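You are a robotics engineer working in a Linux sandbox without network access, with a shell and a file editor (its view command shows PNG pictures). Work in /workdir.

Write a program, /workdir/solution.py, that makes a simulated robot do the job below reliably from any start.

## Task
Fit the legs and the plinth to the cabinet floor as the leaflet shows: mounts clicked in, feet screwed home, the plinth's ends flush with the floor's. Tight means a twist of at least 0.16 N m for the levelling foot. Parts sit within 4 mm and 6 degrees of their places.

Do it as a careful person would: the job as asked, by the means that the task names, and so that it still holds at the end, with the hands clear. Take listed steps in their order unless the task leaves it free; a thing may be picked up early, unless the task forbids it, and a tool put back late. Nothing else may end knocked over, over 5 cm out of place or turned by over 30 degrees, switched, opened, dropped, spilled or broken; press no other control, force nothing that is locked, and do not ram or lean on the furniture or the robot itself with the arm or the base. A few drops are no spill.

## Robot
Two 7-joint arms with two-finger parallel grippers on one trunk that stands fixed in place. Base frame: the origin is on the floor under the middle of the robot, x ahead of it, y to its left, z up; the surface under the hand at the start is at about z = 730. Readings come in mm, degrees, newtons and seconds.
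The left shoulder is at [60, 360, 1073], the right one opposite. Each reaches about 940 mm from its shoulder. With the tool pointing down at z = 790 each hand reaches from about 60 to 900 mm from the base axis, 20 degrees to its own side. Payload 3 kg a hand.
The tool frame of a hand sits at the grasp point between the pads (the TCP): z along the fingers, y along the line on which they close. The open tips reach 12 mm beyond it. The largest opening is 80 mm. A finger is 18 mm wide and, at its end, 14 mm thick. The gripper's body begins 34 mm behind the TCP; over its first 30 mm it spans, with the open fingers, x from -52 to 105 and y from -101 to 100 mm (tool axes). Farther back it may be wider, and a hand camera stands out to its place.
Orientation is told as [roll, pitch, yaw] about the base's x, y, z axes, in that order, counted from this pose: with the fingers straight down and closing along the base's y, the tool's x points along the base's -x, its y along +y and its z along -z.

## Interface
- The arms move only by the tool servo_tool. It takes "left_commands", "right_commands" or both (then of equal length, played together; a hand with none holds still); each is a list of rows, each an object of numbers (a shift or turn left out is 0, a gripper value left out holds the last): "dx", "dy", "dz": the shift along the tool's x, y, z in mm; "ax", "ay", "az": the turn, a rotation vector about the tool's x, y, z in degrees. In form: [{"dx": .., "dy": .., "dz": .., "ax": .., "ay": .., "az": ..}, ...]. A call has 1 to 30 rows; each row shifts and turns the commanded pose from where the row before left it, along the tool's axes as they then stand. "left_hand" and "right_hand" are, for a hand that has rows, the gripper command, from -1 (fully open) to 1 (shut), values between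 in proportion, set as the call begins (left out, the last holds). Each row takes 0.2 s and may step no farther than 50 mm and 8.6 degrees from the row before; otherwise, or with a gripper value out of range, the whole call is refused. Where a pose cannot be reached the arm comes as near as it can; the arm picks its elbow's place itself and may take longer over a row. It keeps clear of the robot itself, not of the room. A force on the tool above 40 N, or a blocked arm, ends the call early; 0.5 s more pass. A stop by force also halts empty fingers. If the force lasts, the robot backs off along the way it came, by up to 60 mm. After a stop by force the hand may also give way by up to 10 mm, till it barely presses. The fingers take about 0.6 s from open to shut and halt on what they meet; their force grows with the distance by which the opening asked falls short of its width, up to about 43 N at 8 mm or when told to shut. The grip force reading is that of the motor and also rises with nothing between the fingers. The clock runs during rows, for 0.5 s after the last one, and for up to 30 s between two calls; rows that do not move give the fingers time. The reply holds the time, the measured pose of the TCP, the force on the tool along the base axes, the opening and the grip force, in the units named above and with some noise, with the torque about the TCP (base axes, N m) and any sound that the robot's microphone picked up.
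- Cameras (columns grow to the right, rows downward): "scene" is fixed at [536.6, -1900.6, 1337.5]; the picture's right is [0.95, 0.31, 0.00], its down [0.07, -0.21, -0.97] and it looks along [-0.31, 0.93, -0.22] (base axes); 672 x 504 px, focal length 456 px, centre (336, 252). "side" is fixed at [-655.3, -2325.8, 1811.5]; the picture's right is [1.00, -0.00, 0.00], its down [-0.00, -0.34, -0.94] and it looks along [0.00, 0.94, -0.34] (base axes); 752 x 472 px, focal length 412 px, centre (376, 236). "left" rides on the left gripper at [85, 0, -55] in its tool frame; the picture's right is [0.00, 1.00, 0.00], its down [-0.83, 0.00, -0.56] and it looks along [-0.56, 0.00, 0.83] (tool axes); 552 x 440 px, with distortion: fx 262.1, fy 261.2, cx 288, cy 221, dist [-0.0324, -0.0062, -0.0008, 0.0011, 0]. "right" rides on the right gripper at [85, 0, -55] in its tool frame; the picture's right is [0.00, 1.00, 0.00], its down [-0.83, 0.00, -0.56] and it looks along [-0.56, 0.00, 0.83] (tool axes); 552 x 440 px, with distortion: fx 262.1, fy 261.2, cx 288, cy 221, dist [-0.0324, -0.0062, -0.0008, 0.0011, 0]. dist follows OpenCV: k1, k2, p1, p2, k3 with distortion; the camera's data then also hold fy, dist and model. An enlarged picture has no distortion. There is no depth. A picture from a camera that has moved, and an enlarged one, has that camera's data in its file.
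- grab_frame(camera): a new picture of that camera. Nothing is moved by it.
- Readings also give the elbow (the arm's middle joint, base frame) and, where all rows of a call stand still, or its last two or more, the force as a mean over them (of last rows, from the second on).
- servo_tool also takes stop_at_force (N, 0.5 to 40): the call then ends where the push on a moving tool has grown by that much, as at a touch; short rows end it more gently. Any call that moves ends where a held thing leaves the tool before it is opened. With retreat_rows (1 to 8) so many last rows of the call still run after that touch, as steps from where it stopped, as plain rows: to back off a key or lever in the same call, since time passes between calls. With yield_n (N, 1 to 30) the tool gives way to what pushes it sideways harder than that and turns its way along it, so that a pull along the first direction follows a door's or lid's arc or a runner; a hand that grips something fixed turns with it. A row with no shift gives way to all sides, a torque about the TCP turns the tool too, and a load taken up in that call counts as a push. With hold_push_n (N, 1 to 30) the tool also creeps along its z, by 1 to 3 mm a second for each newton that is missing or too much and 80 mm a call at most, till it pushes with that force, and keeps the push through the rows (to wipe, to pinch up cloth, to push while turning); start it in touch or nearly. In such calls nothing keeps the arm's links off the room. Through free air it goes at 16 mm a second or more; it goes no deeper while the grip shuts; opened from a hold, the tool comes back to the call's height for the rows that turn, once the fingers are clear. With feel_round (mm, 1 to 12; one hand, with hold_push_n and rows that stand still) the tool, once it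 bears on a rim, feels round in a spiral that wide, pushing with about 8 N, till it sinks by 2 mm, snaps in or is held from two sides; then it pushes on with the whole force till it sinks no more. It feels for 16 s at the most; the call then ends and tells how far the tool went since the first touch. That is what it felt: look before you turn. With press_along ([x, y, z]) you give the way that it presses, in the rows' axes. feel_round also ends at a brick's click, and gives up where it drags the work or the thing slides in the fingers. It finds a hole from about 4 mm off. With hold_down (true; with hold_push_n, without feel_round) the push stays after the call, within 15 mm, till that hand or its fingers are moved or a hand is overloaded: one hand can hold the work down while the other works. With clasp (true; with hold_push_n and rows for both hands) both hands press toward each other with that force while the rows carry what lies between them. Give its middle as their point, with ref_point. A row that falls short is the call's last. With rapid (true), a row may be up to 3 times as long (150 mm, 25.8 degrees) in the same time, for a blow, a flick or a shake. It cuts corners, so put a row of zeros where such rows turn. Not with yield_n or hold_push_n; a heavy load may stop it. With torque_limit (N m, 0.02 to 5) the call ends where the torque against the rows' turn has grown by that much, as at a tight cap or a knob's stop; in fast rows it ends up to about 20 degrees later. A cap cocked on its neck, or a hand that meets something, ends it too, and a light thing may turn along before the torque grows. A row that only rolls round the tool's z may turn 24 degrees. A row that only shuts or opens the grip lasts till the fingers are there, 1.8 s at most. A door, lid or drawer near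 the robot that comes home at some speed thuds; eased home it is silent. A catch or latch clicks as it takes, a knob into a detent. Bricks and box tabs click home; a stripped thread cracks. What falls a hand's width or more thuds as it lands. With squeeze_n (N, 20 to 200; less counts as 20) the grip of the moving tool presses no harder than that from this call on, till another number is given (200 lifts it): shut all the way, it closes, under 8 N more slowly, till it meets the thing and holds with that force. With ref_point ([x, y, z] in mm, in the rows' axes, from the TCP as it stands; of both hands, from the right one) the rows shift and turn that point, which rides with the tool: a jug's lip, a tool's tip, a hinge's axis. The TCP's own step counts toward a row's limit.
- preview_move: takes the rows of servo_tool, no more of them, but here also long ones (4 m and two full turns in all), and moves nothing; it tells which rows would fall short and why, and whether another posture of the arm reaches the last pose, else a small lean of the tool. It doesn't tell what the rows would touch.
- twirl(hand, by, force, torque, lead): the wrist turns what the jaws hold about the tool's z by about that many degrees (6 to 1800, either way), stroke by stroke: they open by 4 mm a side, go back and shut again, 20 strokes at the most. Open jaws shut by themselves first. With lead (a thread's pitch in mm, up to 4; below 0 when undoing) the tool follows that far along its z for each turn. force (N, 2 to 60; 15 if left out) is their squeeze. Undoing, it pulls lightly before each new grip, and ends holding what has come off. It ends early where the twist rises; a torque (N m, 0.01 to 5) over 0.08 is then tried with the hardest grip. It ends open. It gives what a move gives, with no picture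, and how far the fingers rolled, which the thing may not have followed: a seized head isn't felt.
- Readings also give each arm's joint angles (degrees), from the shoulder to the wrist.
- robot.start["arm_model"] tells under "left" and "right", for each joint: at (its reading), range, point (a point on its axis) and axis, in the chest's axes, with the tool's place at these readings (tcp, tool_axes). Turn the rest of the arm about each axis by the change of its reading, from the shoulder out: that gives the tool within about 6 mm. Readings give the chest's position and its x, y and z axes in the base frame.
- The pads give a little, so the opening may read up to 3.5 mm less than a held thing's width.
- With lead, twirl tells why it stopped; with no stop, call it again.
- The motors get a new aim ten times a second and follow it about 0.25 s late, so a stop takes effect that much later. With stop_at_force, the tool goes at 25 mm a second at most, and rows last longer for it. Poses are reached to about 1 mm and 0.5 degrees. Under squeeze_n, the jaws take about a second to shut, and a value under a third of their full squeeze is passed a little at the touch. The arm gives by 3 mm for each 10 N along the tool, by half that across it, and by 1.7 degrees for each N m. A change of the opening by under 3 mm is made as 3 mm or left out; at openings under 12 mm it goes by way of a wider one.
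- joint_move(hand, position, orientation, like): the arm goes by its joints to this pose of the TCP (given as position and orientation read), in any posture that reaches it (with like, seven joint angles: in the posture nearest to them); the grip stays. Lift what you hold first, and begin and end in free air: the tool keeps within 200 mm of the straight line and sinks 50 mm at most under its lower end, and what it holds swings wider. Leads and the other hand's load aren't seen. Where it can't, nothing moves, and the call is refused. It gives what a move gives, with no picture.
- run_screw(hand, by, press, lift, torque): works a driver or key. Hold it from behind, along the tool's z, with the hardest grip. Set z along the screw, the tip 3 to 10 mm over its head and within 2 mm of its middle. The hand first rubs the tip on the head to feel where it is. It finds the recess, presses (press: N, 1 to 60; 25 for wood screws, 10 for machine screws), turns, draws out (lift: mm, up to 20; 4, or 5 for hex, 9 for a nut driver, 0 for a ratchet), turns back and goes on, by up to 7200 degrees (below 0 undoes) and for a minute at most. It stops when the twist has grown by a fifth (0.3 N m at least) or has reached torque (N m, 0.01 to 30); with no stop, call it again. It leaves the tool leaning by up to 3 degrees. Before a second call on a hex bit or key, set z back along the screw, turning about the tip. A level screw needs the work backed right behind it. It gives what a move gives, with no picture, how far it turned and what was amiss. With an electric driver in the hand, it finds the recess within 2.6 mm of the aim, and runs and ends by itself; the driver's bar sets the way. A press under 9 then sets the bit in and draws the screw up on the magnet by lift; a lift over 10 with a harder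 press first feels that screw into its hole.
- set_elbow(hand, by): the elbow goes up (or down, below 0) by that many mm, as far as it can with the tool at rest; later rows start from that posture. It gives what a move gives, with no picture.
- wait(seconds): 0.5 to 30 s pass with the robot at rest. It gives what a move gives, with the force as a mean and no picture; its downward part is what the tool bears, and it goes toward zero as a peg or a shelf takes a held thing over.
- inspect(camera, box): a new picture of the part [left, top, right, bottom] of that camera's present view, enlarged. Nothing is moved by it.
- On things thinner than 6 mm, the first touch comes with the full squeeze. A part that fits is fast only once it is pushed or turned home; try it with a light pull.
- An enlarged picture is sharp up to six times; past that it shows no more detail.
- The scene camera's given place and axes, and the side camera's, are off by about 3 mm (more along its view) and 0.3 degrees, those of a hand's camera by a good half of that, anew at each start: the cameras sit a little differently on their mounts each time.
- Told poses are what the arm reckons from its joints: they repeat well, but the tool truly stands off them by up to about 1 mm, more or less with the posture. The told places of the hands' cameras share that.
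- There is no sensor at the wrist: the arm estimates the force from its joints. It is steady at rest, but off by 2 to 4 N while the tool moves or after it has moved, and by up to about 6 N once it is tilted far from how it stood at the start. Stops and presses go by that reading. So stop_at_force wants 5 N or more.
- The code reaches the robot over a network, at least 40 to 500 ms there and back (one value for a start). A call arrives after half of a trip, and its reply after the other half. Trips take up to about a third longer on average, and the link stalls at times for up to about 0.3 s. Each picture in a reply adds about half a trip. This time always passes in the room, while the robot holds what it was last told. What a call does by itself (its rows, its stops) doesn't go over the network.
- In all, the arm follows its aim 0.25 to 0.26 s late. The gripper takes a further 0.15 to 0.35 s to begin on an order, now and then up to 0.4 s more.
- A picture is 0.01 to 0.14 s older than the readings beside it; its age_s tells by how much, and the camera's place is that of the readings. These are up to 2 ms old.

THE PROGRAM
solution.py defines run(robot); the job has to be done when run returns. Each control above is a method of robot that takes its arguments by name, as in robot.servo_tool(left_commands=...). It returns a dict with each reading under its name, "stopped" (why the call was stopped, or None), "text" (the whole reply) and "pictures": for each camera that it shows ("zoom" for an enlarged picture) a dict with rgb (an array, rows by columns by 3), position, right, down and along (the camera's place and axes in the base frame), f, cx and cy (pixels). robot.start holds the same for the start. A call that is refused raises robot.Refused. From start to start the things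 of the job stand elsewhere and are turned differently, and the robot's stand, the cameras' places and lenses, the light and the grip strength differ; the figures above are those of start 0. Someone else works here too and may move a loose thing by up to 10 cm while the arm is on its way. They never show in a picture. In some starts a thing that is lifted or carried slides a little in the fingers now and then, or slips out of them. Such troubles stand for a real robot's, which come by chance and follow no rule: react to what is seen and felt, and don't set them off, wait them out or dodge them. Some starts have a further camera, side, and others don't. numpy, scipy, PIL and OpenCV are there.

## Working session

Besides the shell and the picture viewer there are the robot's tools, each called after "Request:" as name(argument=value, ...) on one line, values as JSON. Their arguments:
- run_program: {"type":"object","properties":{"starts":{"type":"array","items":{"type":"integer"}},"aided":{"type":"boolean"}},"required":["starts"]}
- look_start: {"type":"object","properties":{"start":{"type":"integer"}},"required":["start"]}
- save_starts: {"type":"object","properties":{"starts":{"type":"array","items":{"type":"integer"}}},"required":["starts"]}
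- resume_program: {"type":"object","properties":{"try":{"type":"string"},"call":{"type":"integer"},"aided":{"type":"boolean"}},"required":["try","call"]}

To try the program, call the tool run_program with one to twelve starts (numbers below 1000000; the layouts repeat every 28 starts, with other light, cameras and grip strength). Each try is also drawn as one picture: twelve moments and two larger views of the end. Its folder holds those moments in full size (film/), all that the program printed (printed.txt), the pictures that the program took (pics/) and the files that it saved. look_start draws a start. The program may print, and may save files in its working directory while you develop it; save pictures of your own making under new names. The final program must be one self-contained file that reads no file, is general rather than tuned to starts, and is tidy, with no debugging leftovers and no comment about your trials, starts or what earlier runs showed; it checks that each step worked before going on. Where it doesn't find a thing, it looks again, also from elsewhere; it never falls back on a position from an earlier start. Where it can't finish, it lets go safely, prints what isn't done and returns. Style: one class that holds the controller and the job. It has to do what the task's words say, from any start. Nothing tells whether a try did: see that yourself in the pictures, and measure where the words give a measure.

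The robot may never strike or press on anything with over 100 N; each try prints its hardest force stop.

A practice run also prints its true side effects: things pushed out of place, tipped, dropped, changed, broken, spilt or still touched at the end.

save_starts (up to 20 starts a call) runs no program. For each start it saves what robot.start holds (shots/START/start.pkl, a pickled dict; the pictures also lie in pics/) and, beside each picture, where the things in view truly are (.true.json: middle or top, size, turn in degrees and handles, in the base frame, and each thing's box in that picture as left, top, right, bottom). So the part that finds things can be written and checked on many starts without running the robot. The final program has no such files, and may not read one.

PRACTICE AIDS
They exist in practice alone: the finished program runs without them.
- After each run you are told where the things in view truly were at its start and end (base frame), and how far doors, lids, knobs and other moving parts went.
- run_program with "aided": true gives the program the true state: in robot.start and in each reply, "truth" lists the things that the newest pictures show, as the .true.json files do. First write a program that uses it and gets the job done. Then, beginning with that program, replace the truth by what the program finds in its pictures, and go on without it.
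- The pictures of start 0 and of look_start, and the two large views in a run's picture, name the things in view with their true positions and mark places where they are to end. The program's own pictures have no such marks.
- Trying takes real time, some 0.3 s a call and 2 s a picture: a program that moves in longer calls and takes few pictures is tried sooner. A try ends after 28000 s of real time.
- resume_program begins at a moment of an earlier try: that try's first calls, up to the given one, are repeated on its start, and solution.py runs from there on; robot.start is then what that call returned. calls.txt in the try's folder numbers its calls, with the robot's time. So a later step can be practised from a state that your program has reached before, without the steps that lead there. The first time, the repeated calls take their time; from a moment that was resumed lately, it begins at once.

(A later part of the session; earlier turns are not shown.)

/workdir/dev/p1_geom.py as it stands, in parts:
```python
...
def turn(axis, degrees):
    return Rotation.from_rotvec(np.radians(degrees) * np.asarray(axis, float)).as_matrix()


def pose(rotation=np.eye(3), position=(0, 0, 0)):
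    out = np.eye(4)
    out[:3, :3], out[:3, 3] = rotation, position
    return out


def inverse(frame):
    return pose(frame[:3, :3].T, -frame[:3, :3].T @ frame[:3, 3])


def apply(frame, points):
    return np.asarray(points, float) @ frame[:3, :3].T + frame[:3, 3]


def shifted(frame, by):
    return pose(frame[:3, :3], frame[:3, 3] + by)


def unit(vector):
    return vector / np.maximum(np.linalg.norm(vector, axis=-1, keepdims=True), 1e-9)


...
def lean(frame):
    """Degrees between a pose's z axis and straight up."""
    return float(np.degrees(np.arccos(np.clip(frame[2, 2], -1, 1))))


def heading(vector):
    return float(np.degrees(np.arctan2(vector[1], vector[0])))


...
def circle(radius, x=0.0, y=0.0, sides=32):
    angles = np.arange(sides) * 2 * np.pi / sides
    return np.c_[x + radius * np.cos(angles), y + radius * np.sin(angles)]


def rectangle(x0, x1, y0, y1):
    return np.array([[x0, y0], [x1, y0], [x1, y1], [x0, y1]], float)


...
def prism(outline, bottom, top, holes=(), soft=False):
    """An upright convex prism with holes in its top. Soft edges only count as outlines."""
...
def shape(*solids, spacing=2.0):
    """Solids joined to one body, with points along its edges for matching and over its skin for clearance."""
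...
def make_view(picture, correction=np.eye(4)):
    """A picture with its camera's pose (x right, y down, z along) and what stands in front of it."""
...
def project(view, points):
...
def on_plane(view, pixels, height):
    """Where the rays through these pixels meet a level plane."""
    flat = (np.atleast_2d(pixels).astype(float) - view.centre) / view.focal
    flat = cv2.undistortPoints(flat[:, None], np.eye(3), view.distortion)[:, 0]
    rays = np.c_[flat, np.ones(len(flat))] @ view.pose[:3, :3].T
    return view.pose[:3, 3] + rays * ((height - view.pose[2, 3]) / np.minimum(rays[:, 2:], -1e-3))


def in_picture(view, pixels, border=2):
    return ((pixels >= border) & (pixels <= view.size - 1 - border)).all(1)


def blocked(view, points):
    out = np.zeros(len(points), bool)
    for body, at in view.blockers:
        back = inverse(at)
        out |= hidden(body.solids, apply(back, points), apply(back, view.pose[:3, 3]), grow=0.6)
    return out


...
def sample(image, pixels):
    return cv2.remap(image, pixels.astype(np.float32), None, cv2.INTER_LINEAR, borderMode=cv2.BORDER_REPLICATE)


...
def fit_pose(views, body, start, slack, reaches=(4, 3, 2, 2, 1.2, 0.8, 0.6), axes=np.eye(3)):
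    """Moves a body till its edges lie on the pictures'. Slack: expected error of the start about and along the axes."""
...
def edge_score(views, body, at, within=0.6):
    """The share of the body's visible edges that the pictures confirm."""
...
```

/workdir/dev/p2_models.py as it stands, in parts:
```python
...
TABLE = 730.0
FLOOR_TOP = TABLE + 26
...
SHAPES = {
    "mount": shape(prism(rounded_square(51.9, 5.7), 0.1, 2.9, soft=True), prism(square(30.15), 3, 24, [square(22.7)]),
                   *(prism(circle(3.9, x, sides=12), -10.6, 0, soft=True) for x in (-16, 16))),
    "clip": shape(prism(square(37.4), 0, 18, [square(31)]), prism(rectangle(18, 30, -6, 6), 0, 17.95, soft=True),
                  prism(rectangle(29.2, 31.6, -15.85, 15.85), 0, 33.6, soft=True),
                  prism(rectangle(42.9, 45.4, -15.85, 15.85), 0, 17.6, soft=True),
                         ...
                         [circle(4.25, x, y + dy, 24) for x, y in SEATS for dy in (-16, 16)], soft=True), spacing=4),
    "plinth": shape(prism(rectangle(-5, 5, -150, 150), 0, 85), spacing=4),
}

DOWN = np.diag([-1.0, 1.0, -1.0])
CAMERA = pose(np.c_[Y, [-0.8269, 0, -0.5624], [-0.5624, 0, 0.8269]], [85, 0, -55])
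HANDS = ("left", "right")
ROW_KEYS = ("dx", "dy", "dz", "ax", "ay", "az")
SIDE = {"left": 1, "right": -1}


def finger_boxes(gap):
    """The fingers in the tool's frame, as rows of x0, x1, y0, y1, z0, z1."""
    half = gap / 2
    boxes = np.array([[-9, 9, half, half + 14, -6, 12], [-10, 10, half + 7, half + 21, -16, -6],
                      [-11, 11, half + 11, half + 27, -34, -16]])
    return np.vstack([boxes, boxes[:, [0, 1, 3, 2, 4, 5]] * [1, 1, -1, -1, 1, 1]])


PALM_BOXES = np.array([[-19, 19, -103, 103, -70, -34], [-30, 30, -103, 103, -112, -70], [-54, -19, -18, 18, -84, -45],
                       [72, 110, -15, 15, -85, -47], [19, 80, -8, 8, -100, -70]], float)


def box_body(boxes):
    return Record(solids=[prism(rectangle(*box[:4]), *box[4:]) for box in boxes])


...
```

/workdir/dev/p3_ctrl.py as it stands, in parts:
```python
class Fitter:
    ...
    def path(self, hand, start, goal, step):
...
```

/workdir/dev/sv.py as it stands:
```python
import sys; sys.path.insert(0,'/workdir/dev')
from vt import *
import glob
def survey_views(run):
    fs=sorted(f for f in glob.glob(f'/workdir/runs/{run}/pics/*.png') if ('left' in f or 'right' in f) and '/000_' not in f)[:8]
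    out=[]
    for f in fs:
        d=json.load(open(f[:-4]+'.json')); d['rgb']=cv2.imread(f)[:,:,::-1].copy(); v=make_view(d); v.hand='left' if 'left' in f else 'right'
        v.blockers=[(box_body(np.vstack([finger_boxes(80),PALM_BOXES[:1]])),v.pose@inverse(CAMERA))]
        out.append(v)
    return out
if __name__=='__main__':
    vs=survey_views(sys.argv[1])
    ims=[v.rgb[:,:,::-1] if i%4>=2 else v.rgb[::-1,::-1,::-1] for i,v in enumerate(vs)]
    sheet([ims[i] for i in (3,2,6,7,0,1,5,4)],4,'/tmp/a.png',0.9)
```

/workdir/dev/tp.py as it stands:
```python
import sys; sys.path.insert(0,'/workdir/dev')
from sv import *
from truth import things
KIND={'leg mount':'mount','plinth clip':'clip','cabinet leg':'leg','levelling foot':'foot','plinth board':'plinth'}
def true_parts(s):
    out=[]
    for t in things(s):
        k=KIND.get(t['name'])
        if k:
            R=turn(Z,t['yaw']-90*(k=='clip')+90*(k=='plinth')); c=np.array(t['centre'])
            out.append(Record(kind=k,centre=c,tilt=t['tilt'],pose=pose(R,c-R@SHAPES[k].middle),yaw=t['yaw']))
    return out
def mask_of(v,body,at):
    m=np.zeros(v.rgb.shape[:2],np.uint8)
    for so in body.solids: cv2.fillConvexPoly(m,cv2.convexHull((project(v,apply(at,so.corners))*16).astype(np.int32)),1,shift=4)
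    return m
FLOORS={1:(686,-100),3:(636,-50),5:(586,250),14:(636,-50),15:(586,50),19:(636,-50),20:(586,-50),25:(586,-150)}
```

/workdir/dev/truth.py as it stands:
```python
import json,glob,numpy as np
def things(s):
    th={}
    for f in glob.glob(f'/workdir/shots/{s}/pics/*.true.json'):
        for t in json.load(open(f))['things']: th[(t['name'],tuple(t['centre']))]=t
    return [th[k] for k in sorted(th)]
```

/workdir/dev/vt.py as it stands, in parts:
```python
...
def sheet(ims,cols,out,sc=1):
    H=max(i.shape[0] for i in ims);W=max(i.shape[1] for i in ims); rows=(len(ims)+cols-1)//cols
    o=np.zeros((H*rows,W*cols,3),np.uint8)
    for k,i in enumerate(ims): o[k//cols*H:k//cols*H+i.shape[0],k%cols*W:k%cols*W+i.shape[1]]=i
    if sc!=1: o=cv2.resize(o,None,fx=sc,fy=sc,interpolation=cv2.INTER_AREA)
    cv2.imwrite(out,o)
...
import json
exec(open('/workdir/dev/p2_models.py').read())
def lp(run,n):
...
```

View /tmp/a.png

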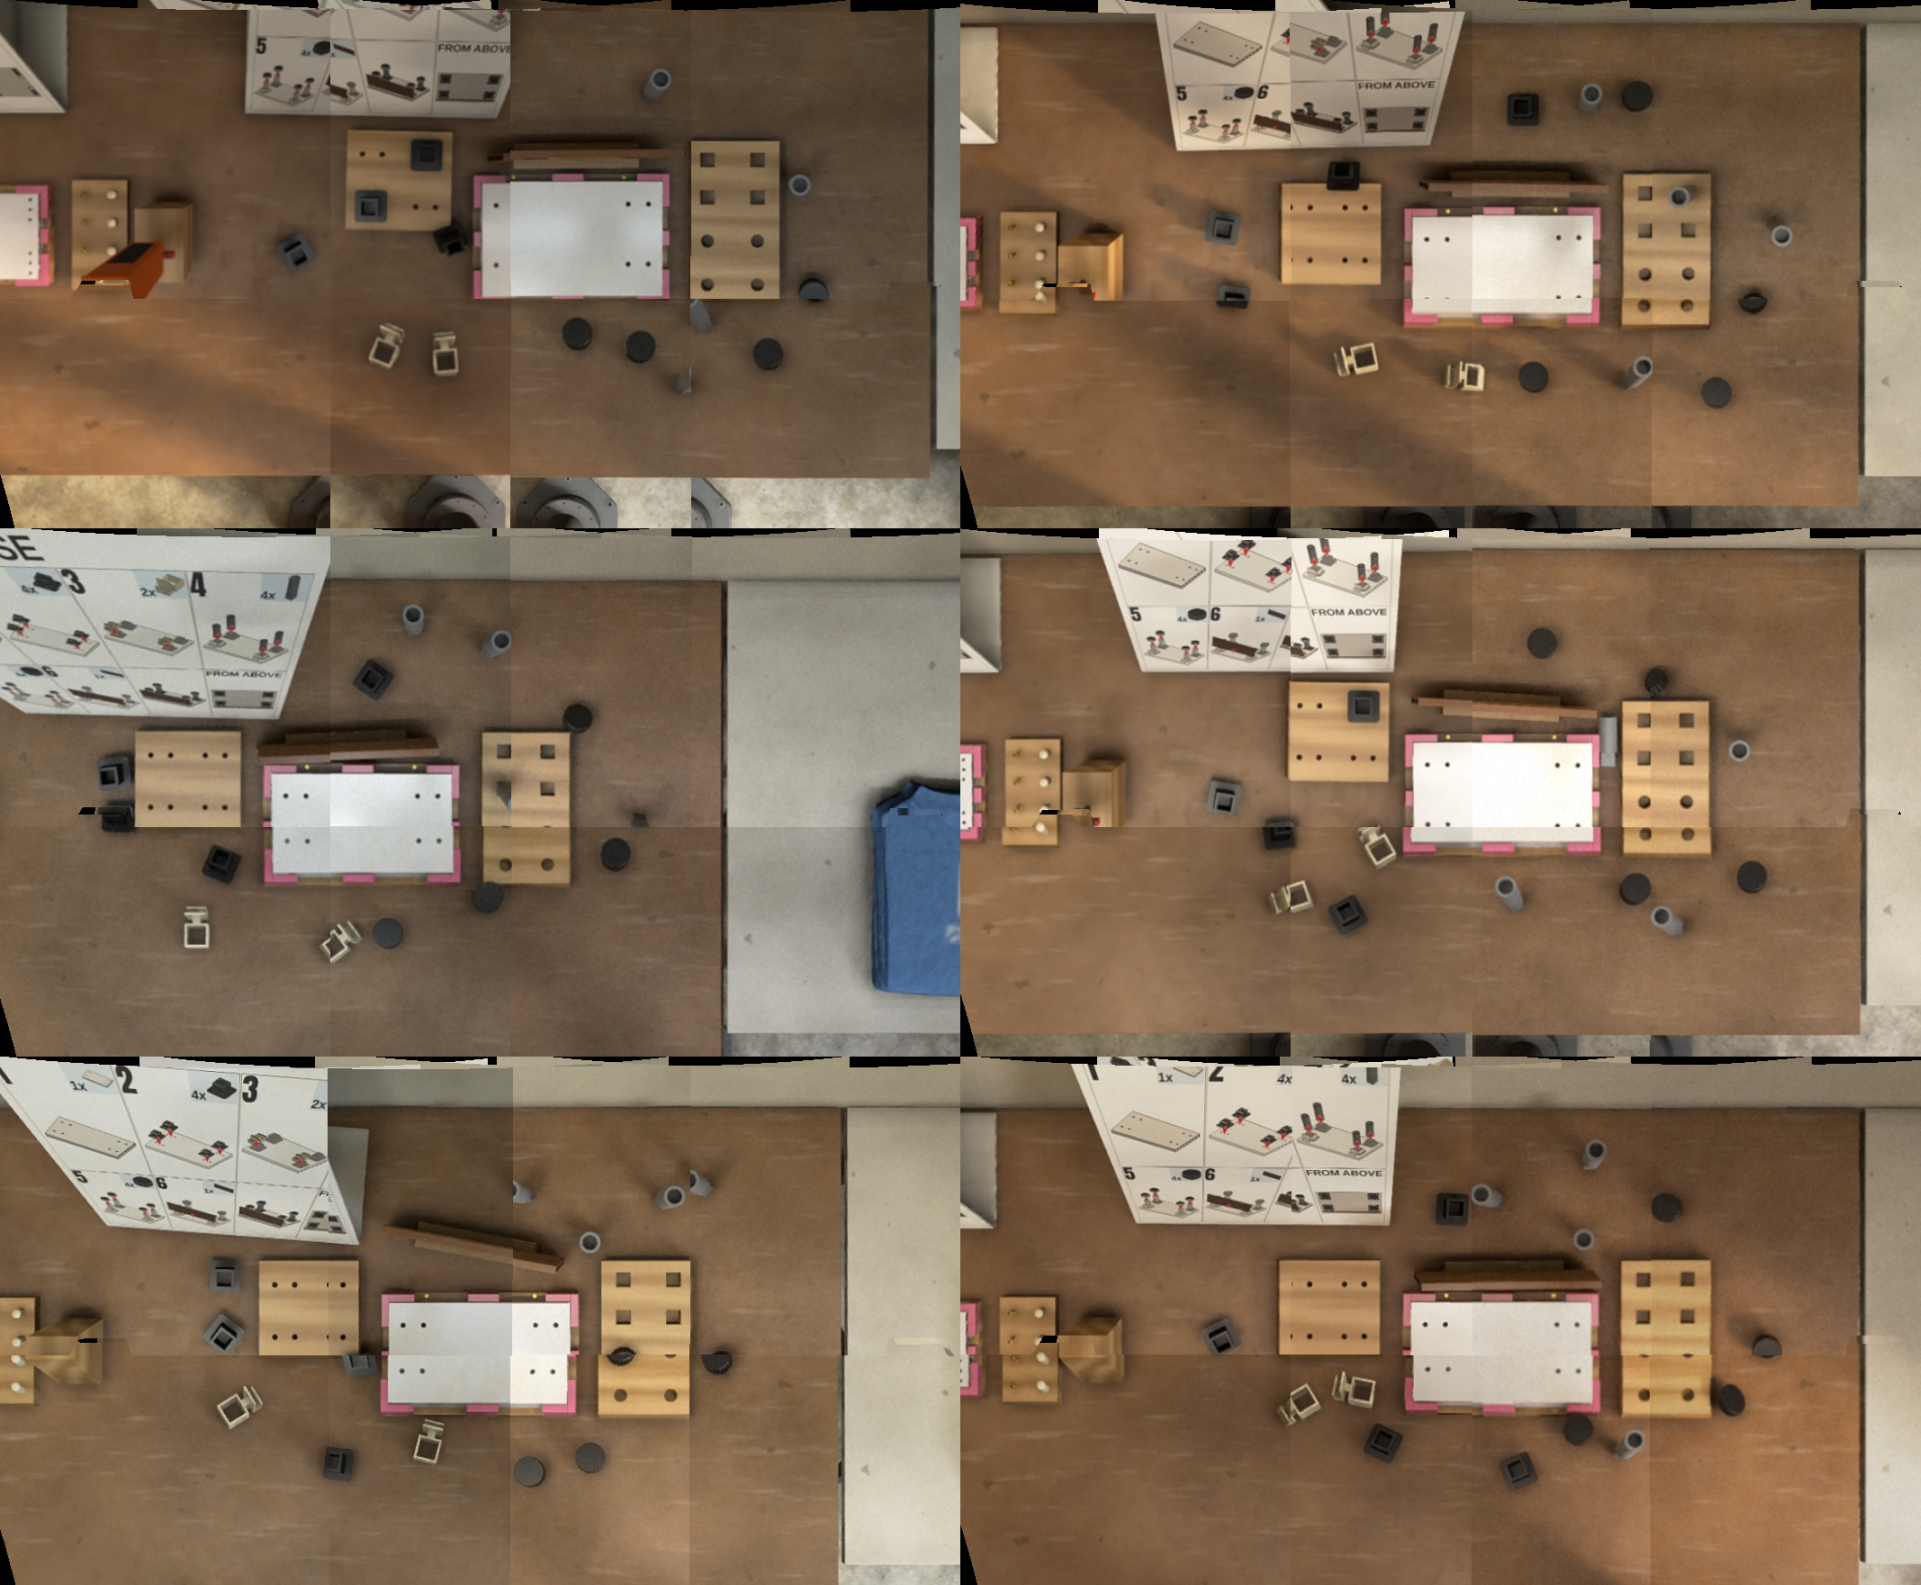

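```bash
cd /workdir && cat > /tmp/t.py <<'EOF'
import sys; sys.path.insert(0,'/workdir/dev')
from tp import *
cols=dict(table=(63,133,205),mount=(0,0,0),foot=(160,0,160),leg=(255,0,0),clip=(0,160,0),plinth=(0,0,255),board=(0,215,255),floor=(255,255,0),wall=(150,150,150))
rng=np.random.default_rng(0)
def box(x0,x1,y0,y1,z0,z1): return shape(prism(rectangle(x0,x1,y0,y1),z0,z1),spacing=50)
D={k:[] for k in cols}
for s,(fx,fy) in FLOORS.items():
    P=true_parts(s); F=pose(position=[fx,fy,0]); refs=[]
    for v in survey_views(f'014_start{s}'):
        L=np.log(cv2.GaussianBlur(v.rgb.astype(np.float32),(0,0),.8)+6)
        fing=cv2.dilate(mask_of(v,*v.blockers[0]),np.ones((13,13)))>0
        ms={k:np.zeros(fing.shape,bool) for k in cols}; anyp=np.zeros(fing.shape,np.uint8)
        for p in P:
            m=mask_of(v,SHAPES[p.kind],p.pose); anyp|=m
            if not p.tilt: ms[p.kind]|=cv2.erode(m,np.ones((3,3) if p.kind=='clip' else (5,5)))>0
        anyp=cv2.dilate(anyp,np.ones((7,7)))>0
        ms['board']=(mask_of(v,box(-95,145,-340,-210,749,750),F)>0)&~anyp
        ms['floor']=(mask_of(v,box(-80,80,-140,140,755,756),F)>0)&~anyp
        ms['wall']=(mask_of(v,box(414,415,-500,0,740,800),F)>0)&~anyp
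        ms['table']=((mask_of(v,box(-380,-125,-590,580,729,730),F)|mask_of(v,box(250,400,-590,100,729,730),F)|mask_of(v,box(-130,400,-590,-370,729,730),F))>0)&~anyp
        if (ms['table']&~fing).sum()<500: continue
        ref=np.median(L[ms['table']&~fing],0); refs.append(np.round(np.exp(ref)-6).astype(int).tolist())
        for k,m in ms.items():
            c=L[m&~fing]-ref
            if len(c): D[k].append(c[rng.choice(len(c),min(len(c),300 if k=='table' else 60))])
    print(s,refs[0],refs[2],refs[-4],refs[-2])
def plot(fx,fy,xr,yr):
    im=np.full((640,700,3),255,np.uint8)
    tx=lambda x:((x-xr[0])/(xr[1]-xr[0])*700); ty=lambda y:(640-(y-yr[0])/(yr[1]-yr[0])*640)
    for g in np.arange(-2,2,.2):
        cv2.line(im,(int(tx(g)),0),(int(tx(g)),640),(220,220,220)); cv2.line(im,(0,int(ty(g))),(700,int(ty(g))),(220,220,220))
        cv2.putText(im,f'{g:.1f}',(int(tx(g)),635),0,.4,(0,0,0)); cv2.putText(im,f'{g:.1f}',(0,int(ty(g))),0,.4,(0,0,0))
    for k in cols:
        c=np.vstack(D[k])
        for x,y in zip(tx(fx(c)),ty(fy(c))): cv2.circle(im,(int(x),int(y)),1,cols[k],-1)
    for i,k in enumerate(cols): cv2.putText(im,k,(630,15+i*14),0,.5,cols[k],2)
    return im
rb=lambda c:c[:,0]-c[:,2]
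sheet([plot(rb,lambda c:c.mean(1),(-1.1,.6),(-2,1.4)),plot(rb,lambda c:c[:,1]-(c[:,0]+c[:,2])/2,(-1.1,.6),(-.3,.3))],2,'/tmp/a.png')
EOF
python3 /tmp/t.py
```

```text
1 [118, 88, 62] [91, 70, 51] [103, 82, 61] [83, 67, 50]
3 [110, 80, 54] [102, 76, 53] [139, 104, 72] [104, 80, 55]
5 [114, 95, 76] [103, 85, 65] [105, 83, 64] [110, 88, 68]
14 [130, 101, 75] [136, 105, 76] [135, 103, 74] [137, 104, 74]
15 [126, 103, 79] [98, 77, 54] [136, 106, 76] [121, 93, 65]
19 [137, 106, 78] [125, 94, 66] [136, 104, 75] [138, 105, 74]
20 [120, 90, 66] [116, 84, 58] [148, 104, 69] [103, 75, 52]
25 [154, 105, 72] [154, 103, 66] [153, 124, 93] [129, 103, 74]
```

View /tmp/a.png

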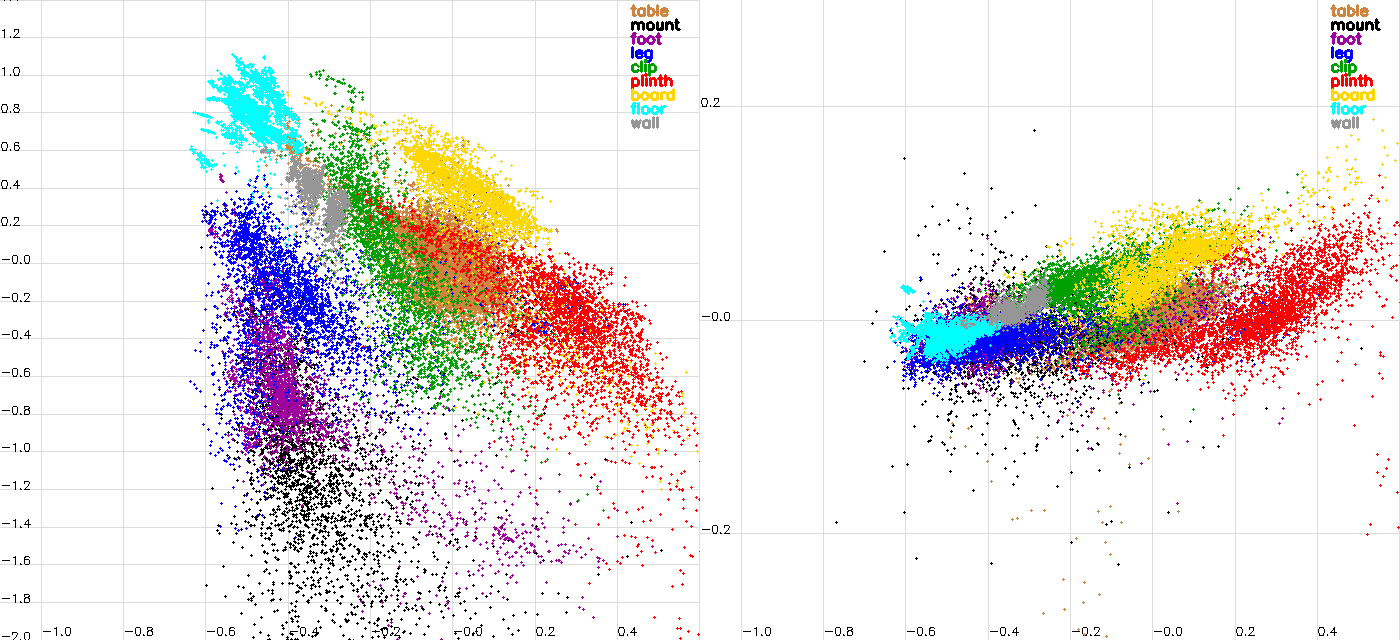

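```bash
cd /workdir && cat > /tmp/t.py <<'EOF'
import sys; sys.path.insert(0,'/workdir/dev')
from tp import *
for n in ('clipA','clipC','mountA','legA','footB'):
    z=lv(f'runs/004_start0/{n}'); w=lv(f'runs/004_start0/{n}w')
    px=np.stack(np.meshgrid(np.arange(20,530,10.),np.arange(20,420,10.)),-1).reshape(-1,2)
    P=on_plane(z,px,700); a=sample(cv2.GaussianBlur(z.rgb,(0,0),3),px[None])[0].astype(float); b=sample(w.rgb,project(w,P)[None])[0].astype(float)
    print(n,np.round(np.median(a/b,0),3), z.focal[0])
# floor colour in different views
for s in (3,15,25):
    fx,fy=FLOORS[s]
    print([sample(v.rgb,project(v,[[fx,fy+d,756]])[None])[0,0].tolist() for d in (0,) for v in survey_views(f'014_start{s}') if in_picture(v,project(v,[[fx,fy+d,756]]))[0] and not blocked(v,np.array([[fx,fy+d,756.]]))[0]])
ims=[]
for s,i in ((14,6),(14,7),(19,6),(15,2)):
    v=survey_views(f'014_start{s}')[i]; fx,fy=FLOORS[s]; p=project(v,[[fx+80,fy-60,750]])[0].astype(int)
    x0=int(np.clip(p[0]-130,0,292)); ims.append(cv2.resize(v.rgb[p[1]-80:p[1]+80,x0:x0+260,::-1],None,fx=3,fy=3,interpolation=cv2.INTER_CUBIC))
sheet(ims,2,'/tmp/a.png')
EOF
python3 /tmp/t.py
```

```text
clipA [1.043 1.043 1.044] 1028.2
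clipC [1.054 1.057 1.059] 1028.2
mountA [1.346 1.355 1.368] 1028.6
legA [0.758 0.752 0.743] 1200.6
footB [1.28  1.291 1.308] 1200.6
[[197, 186, 173], [224, 212, 197], [250, 241, 225], [225, 217, 201], [239, 232, 218], [233, 224, 208]]
[[206, 208, 202], [196, 199, 190], [190, 190, 182], [220, 222, 216], [248, 244, 231], [237, 234, 222]]
[[255, 231, 207], [255, 230, 207], [242, 247, 245], [215, 220, 215], [236, 242, 236], [240, 244, 242]]/tmp/t.py:7: RuntimeWarning: divide by zero encountered in divide
  print(n,np.round(np.median(a/b,0),3), z.focal[0])
```

View /tmp/a.png

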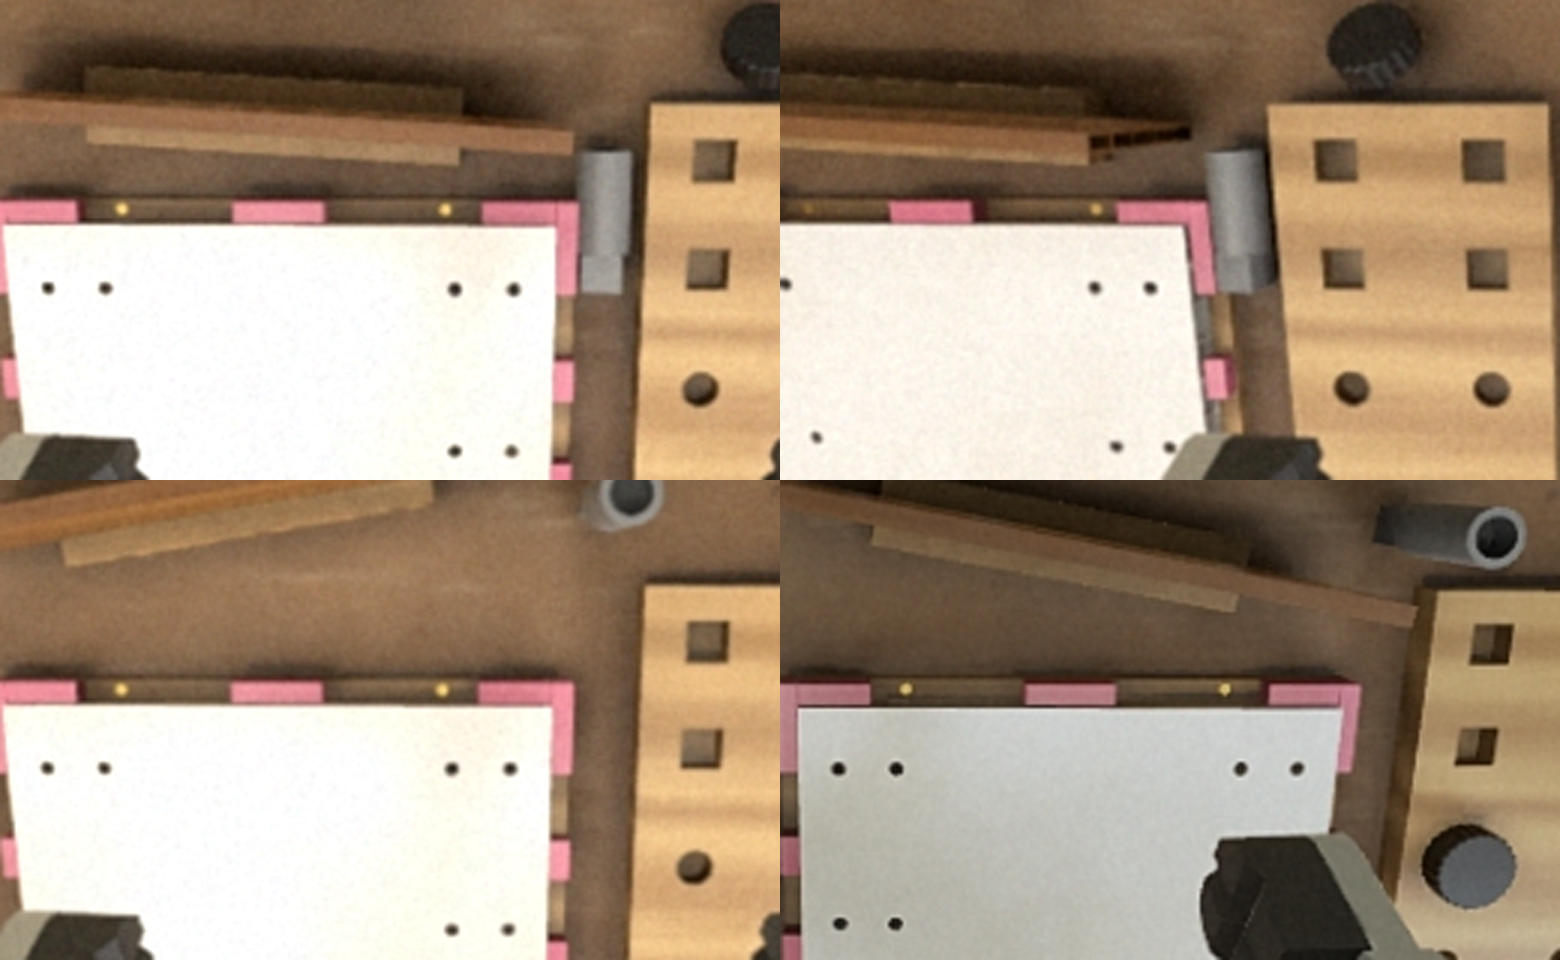

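```bash
cd /workdir
python3 - <<'EOF'
import re
p='/workdir/dev/p2_models.py'; s=open(p).read()
s=s.replace('''    "plinth": shape(prism(rectangle(-5, 5, -150, 150), 0, 85), spacing=4),
}
''','''    "plinth": shape(prism(rectangle(-5, 5, -150, 150), 0, 85), spacing=4),
    "mount board": shape(prism(rectangle(-80, 80, -85, 85), 0, 18), spacing=5),
    "leg board": shape(prism(rectangle(-130, 130, -75, 75), 0, 20), spacing=5),
}
JIG = shape(prism(rectangle(-104, 104, -164, 164), -26, -5), spacing=50)
STAND = shape(prism(rectangle(-26, 26, -102, 102), -6, 16), spacing=50)

# How each thing may lie: its turn from upright, the yaw after which it looks the same, and the steps to try.
RESTS = {
    "mount": [(turn(X, 0), 90, 15), (turn(X, 27), 360, 15), (turn(X, 118), 360, 20), (turn(Y, 118), 360, 20),
              (turn(X, 180), 90, 15)],
    "clip": [(turn(X, 0), 360, 12), (turn(X, 90), 360, 20), (turn(X, -90), 360, 20), (turn(Y, 90), 360, 20),
             (turn(Y, -90), 360, 20), (turn(Y, -162), 360, 20)],
    "leg": [(turn(X, 0), 90, 30), (turn(X, 90), 360, 15), (turn(X, 180), 90, 45)],
    "foot": [(turn(X, 0), 360, 360), (turn(X, 39), 360, 20), (turn(X, 90), 360, 20), (turn(X, 180), 360, 360)],
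    "floor": [(turn(X, 0), 360, 5)],
    "plinth": [(turn(X, 0), 180, 2.5)],
    "mount board": [(turn(X, 0), 180, 6)],
    "leg board": [(turn(X, 0), 180, 6)],
}
''')
open(p,'w').write(s)
EOF
git init -q 2>/dev/null; mv dev/p3_ctrl.py dev/p5_ctrl.py
cat > dev/p3_find.py <<'EOF'


# ---------------------------------------------------------------- finding things

CELL = 2.0
GRID_X, GRID_Y = np.arange(100, 1240, CELL), np.arange(-960, 960, CELL)

# For each colour: the kinds of things that have it, a height at which all of them have some bulk, how thick they are
# there, and how surely a pixel has that colour, by its warmth and lightness as counted from the table's.
COLOURS = {
    "white": (("floor",), FLOOR_TOP, 170, lambda warm, light: np.minimum(-0.3 - warm, light - 0.3)),
    "wood": (("mount board", "leg board"), TABLE + 19, 150,
             lambda warm, light: np.minimum(light + 1.3 * warm - 0.24, warm + 0.25)),
    "brown": (("plinth",), TABLE + 30, 40, lambda warm, light: warm + 0.25 * light - 0.09),
    "grey": (("mount", "leg", "foot"), TABLE + 22, 28, lambda warm, light: np.minimum(-0.29 - warm - light / 4, 0.45 - light)),
    "cream": (("clip",), TABLE + 18, 44,
              lambda warm, light: np.minimum(np.minimum(light - 0.1, warm + 0.41), -0.11 - warm - 0.1 * light)),
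    "pale": ((), TABLE, 0, lambda warm, light: -0.17 - warm - 0.1 * light),
}


def stencil(view, bodies, grow):
    """The pixels that these bodies cover."""
    out = np.zeros(view.rgb.shape[:2], np.uint8)
    for body, at in bodies:
        for solid in body.solids:
            cv2.fillConvexPoly(out, cv2.convexHull(np.round(project(view, apply(at, solid.corners))).astype(np.int32)), 1)
    return cv2.dilate(out, np.ones((2 * grow + 1, 2 * grow + 1), np.uint8)) > 0


def evidence(view, colour, known=()):
    """For each pixel: 1 if it has the colour, -1 if not, 0 if the hand or a known thing is in the way."""
    logs = np.log(cv2.GaussianBlur(view.rgb.astype(np.float32), (0, 0), 0.8) + 6)
    warm, light = logs[..., 0] - logs[..., 2], logs.mean(2)
    free = ~stencil(view, view.blockers, 5)
    table = free & (warm > np.percentile(warm[free], 85) - 0.25)
    sure = np.clip(COLOURS[colour][3](warm - np.median(warm[table]), light - np.median(light[table])) / 0.05, -1, 1)
    return (sure * (free & ~stencil(view, known, 2))).astype(np.float32)


def laid_flat(view, image, xs, ys, height, steepest=52):
    """An image drawn onto a level plane; it is 0 where the view doesn't reach or is too slanting."""
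    points = np.stack(np.broadcast_arrays(xs[:, None], ys, height), -1).reshape(-1, 3)
    pixels, rays = project(view, points), unit(points - view.pose[:3, 3])
    seen = in_picture(view, pixels) & (-rays[:, 2] > np.cos(np.radians(steepest))) & (rays @ view.pose[:3, 2] > 0.5)
    return sample(image, pixels.reshape(len(xs), len(ys), 2)) * seen.reshape(len(xs), len(ys))


def shadow(view, body, at, xs, ys, height):
    """Where on a level plane a body is seen."""
    eye, out = view.pose[:3, 3], np.zeros((len(xs), len(ys)), np.uint8)
    for solid in body.solids:
        rays = apply(at, solid.corners) - eye
        cells = (eye + rays * (height - eye[2]) / rays[:, 2:] - [xs[0], ys[0], 0])[:, 1::-1] / (xs[1] - xs[0])
        cv2.fillConvexPoly(out, cv2.convexHull(np.round(16 * cells).astype(np.int32)), 1, shift=4)
    return out.astype(np.float32)


def resting(kind, rotation, spot, level):
    """The pose of a thing that lies turned like this with its middle over a spot."""
    body = SHAPES[kind]
    return pose(rotation, np.r_[(spot - rotation @ body.middle)[:2], level - (body.corners @ rotation[2]).min()])


def uprighted(kind, at):
    """A pose that leans only by the error of its fit, set straight."""
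    if lean(at) > 5:
        return at
    rotation, middle = turn(Z, heading(at[:3, 0])), SHAPES[kind].middle
    return pose(rotation, apply(at, middle) - rotation @ middle)


def identify(views, images, colour, spot, levels):
    """The thing that best explains the colour and the edges seen round a spot."""
    kinds, height, thickness, _ = COLOURS[colour]
    size = max(np.ptp(SHAPES[kind].corners, axis=0).max() for kind in kinds)
    cell, half, play = (CELL, 52, 9) if size < 100 else (2 * CELL, 58, 12 if colour != "brown" else 30)
    xs, ys = spot[:2, None] + cell * np.arange(-half - play, half + play + 1)
    patches = [(view, laid_flat(view, image, xs, ys, height)) for view, image in zip(views, images)]
    patches = [(view, patch) for view, patch in patches if np.mean(patch[half:-half, half:-half] != 0) > 0.25]
    if colour == "cream":
        patches = [(view, np.maximum(patch, -0.3)) for view, patch in patches]
    if not patches:
        return None

    def agreement(kind, at):
        return sum(cv2.matchTemplate(patch, shadow(view, SHAPES[kind], at, xs[play:-play], ys[play:-play], height),
                                     cv2.TM_CCORR) for view, patch in patches)

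    guesses = []
    for kind in kinds:
        for rotation, period, step in RESTS[kind]:
            tried = []
            for yaw in np.arange(0, period, step):
                for level in levels:
                    at = resting(kind, turn(Z, yaw) @ rotation, spot, level)
                    votes = agreement(kind, at)
                    shift = np.array(np.unravel_index(votes.argmax(), votes.shape)) - play
                    tried.append((votes.max(), kind, shifted(at, np.r_[cell * shift, 0])))
            guesses += sorted(tried, key=lambda guess: -guess[0])[:3]
    most = max(guess[0] for guess in guesses)
    if most <= 0:
        return None
    views, found = [view for view, _ in patches], []
    for _, kind, at in (guess for guess in guesses if guess[0] > 0.8 * most):
        slack = [6, 6, 10, 5, 5, 3] if size < 100 else [0.1, 0.1, 5, 10, 10, 1]
        at = uprighted(kind, fit_pose(views, SHAPES[kind], at, slack, reaches=cell * np.array([3, 2, 2, 1.5, 1, 0.8, 0.8])))
        share, score = agreement(kind, at)[play, play] / most, edge_score(views, SHAPES[kind], at)
        found.append(Record(kind=kind, pose=at, score=score * max(share, 0) ** 3))
    return max(found, key=lambda thing: thing.score)


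def placed(things):
    return [(SHAPES[thing.kind], thing.pose) for thing in things]


def middle(thing):
    return apply(thing.pose, SHAPES[thing.kind].middle)


def find(views, colour, area, levels, known=(), wanted=99, least=0.3):
    """Things of a colour within an area of the grid, the most striking first. Levels: what they may rest on."""
    _, height, thickness, _ = COLOURS[colour]
    xs, ys, left, things, misses = GRID_X[::2], GRID_Y[::2], area[::2, ::2].copy(), [], 0
    while len(things) < wanted and misses < 6:
        images = [evidence(view, colour, placed(list(known) + things)) for view in views]
        flat = np.array([laid_flat(view, image, xs, ys, height) for view, image in zip(views, images)])
        share = flat.sum(0) / (np.abs(flat).sum(0) + 0.3)
        blobs = [ndimage.gaussian_filter((share > 0) * 1.0, thickness * width / (2 * CELL)) for width in (0.3, 0.8)]
        peaks = (blobs[0] - blobs[1]) * left
        row, column = np.unravel_index(peaks.argmax(), peaks.shape)
        if peaks[row, column] < 0.08:
            break
        spot = np.array([xs[row], ys[column], height])
        left &= np.hypot(xs[:, None] - spot[0], ys - spot[1]) > 0.6 * thickness
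        thing = identify(views, images, colour, spot, levels(spot))
        DEBUG and print(colour, spot, round(peaks[row, column], 2), thing and (thing.kind, np.round(middle(thing)), round(lean(thing.pose)), round(thing.score, 2)))
        if thing and thing.score > least:
            things.append(thing)
        else:
            misses += 1
    return things
EOF
cat > dev/all.py <<'EOF'
import glob,json,pickle,time,sys
DEBUG=0
for f in sorted(glob.glob('/workdir/dev/p[0-8]_*.py')): exec(compile(open(f).read(),f,'exec'))
sys.path.insert(0,'/workdir/dev')
from truth import things as true_things
KIND={'leg mount':'mount','plinth clip':'clip','cabinet leg':'leg','levelling foot':'foot','plinth board':'plinth'}
def true_parts(s):
    out=[]
    for t in true_things(s%28):
        k=KIND.get(t['name'])
        if k:
            R=turn(Z,t['yaw']-90*(k=='clip')+90*(k=='plinth')); c=np.array(t['centre'])
            out.append(Record(kind=k,centre=c,tilt=t['tilt'],pose=pose(R,c-R@SHAPES[k].middle),yaw=t['yaw']))
    return out
def load_view(f):
    d=json.load(open(f[:-4]+'.json')); d['rgb']=cv2.imread(f)[:,:,::-1].copy(); return make_view(d)
def survey_views(run,skip=0):
    fs=sorted(f for f in glob.glob(f'/workdir/runs/{run}/pics/*.png') if ('left' in f or 'right' in f) and '/000_' not in f)[skip:skip+8]
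    out=[]
    for f in fs:
        v=load_view(f); v.hand='left' if 'left' in f else 'right'
        v.blockers=[(box_body(np.vstack([finger_boxes(80),PALM_BOXES[:1]])),v.pose@inverse(CAMERA))]
        out.append(v)
    return out
def ps(T): return f"{np.round(T[:3,3],1)} yaw {heading(T[:3,0]):.1f} lean {lean(T):.1f}"
def sheet(ims,cols,out,sc=1):
    H=max(i.shape[0] for i in ims);W=max(i.shape[1] for i in ims); rows=(len(ims)+cols-1)//cols
    o=np.zeros((H*rows,W*cols,3),np.uint8)
    for k,i in enumerate(ims): o[k//cols*H:k//cols*H+i.shape[0],k%cols*W:k%cols*W+i.shape[1]]=i
    if sc!=1: o=cv2.resize(o,None,fx=sc,fy=sc,interpolation=cv2.INTER_AREA)
    cv2.imwrite(out,o)
EOF
cat > /tmp/t.py <<'EOF'
exec(open('/workdir/dev/all.py').read())
DEBUG=1
for s in (25,):
    vs=survey_views(f'014_start{s}'); t0=time.time()
    area=(GRID_X[:,None]>300)&(GRID_X[:,None]<950)&(abs(GRID_Y)<500)
    fl=find(vs,'white',area,lambda p:[FLOOR_TOP-8],wanted=1); print(ps(fl[0].pose),time.time()-t0)
    fx,fy=fl[0].pose[:2,3]; area=(GRID_X[:,None]>fx-380)&(GRID_X[:,None]<fx+400)&(abs(GRID_Y-fy)<590)
    bs=find(vs,'wood',area,lambda p:[TABLE],known=fl,wanted=2); print([ps(b.pose) for b in bs],time.time()-t0)
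    pl=find(vs,'brown',area,lambda p:[TABLE+6],known=fl,wanted=1); print([ps(b.pose) for b in pl],time.time()-t0)
    g=find(vs,'grey',area&((GRID_X[:,None]<fx+180)|(GRID_Y<fy+200)),lambda p:[TABLE+3],known=pl,wanted=12); print(time.time()-t0)
    c=find(vs,'cream',area&(GRID_X[:,None]<fx+180),lambda p:[TABLE],known=pl+fl+bs+g,wanted=2); print(time.time()-t0)
    for p in true_parts(s): print(p.kind,p.centre,p.tilt,p.yaw)
EOF
python3 /tmp/t.py; nproc
```

```text
white [ 584. -184.  756.] 0.55 ('floor', array([ 587., -152.,  755.]), 0, np.float32(0.46))
[ 586.6 -151.8  759.1] yaw -0.1 lean 0.0 1.015125036239624
wood [660. 144. 749.] 0.58 ('mount board', array([662., 135., 740.]), 0, np.float32(0.62))
wood [ 568. -416.  749.] 0.52 ('leg board', array([ 597., -417.,  743.]), 0, np.float32(0.48))
['[662.1 135.4 731.4] yaw -0.0 lean 0.0', '[ 597.2 -417.2  732.7] yaw 0.6 lean 0.0'] 2.5304577350616455
brown [ 748. -272.  760.] 0.49 ('plinth', array([ 748., -162.,  779.]), 0, np.float32(0.22))
brown [744. -92. 760.] 0.45 ('plinth', array([ 747., -163.,  779.]), 0, np.float32(0.27))
brown [ 748. -152.  760.] 0.42 ('plinth', array([ 742., -162.,  780.]), 0, np.float32(0.44))
['[ 742.4 -162.2  738. ] yaw 3.1 lean 0.0'] 4.946943283081055
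grey [ 904. -324.  752.] 0.6 ('leg', array([ 905., -324.,  771.]), 0, np.float32(0.68))
grey [ 612. -512.  752.] 0.58 ('foot', array([ 610., -509.,  747.]), 41, np.float32(0.46))
grey [ 596. -572.  752.] 0.59 ('leg', array([ 601., -574.,  772.]), 0, np.float32(0.48))
grey [ 376. -168.  752.] 0.57 ('leg', array([ 376., -168.,  769.]), 0, np.float32(0.59))
grey [400. -92. 752.] 0.56 ('foot', array([401., -93., 744.]), 0, np.float32(0.45))
grey [ 488. -596.  752.] 0.55 ('foot', array([ 487., -593.,  747.]), 0, np.float32(0.43))
grey [ 844. -396.  752.] 0.55 ('foot', array([ 841., -394.,  751.]), 33, np.float32(0.42))
grey [ 336. -300.  752.] 0.54 ('leg', array([ 336., -304.,  771.]), 0, np.float32(0.59))
grey [480.  72. 752.] 0.48 ('mount', array([485.,  62., 748.]), 0, np.float32(0.66))
grey [700.  48. 752.] 0.47 ('mount', array([706.,  58., 754.]), 0, np.float32(0.35))
grey [ 852. -112.  752.] 0.46 ('mount', array([ 847., -123.,  750.]), 0, np.float32(0.63))
grey [720. 288. 752.] 0.45 ('mount', array([722., 277., 749.]), 0, np.float32(0.46))
17.710480451583862
cream [388. 124. 748.] 0.32 ('clip', array([374., 118., 747.]), 0, np.float32(0.76))
cream [676.   0. 748.] 0.26 ('clip', array([659.,  -9., 738.]), 157, np.float32(0.16))
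cream [ 684. -288.  748.] 0.26 ('clip', array([ 667., -271.,  748.]), 7, np.float32(0.21))
cream [ 684. -148.  748.] 0.26 ('clip', array([ 669., -151.,  741.]), 159, np.float32(0.15))
cream [496.   0. 748.] 0.24 ('clip', array([509., -18., 741.]), 162, np.float32(0.19))
cream [596. 272. 748.] 0.22 ('clip', array([596., 273., 742.]), 157, np.float32(0.44))
24.56930160522461
leg [ 336. -301.  769.] 0 24.0
leg [ 374. -166.  769.] 0 176.0
leg [ 603. -571.  769.] 0 165.0
leg [ 905. -324.  769.] 0 -49.0
mount [483.  63. 747.] 0 176.0
mount [704.  58. 754.] 0 97.0
mount [721. 277. 747.] 0 136.0
mount [ 845. -125.  747.] 0 -166.0
foot [399. -91. 744.] 0 30.0
foot [ 488. -591.  744.] 0 31.0
foot [ 612. -510.  746.] 39 32.0
foot [ 842. -397.  744.] 0 -112.0
plinth [ 741. -159.  778.] 0 -87.0
clip [373. 118. 747.] 0 108.0
clip [594. 274. 747.] 0 46.0
2
```

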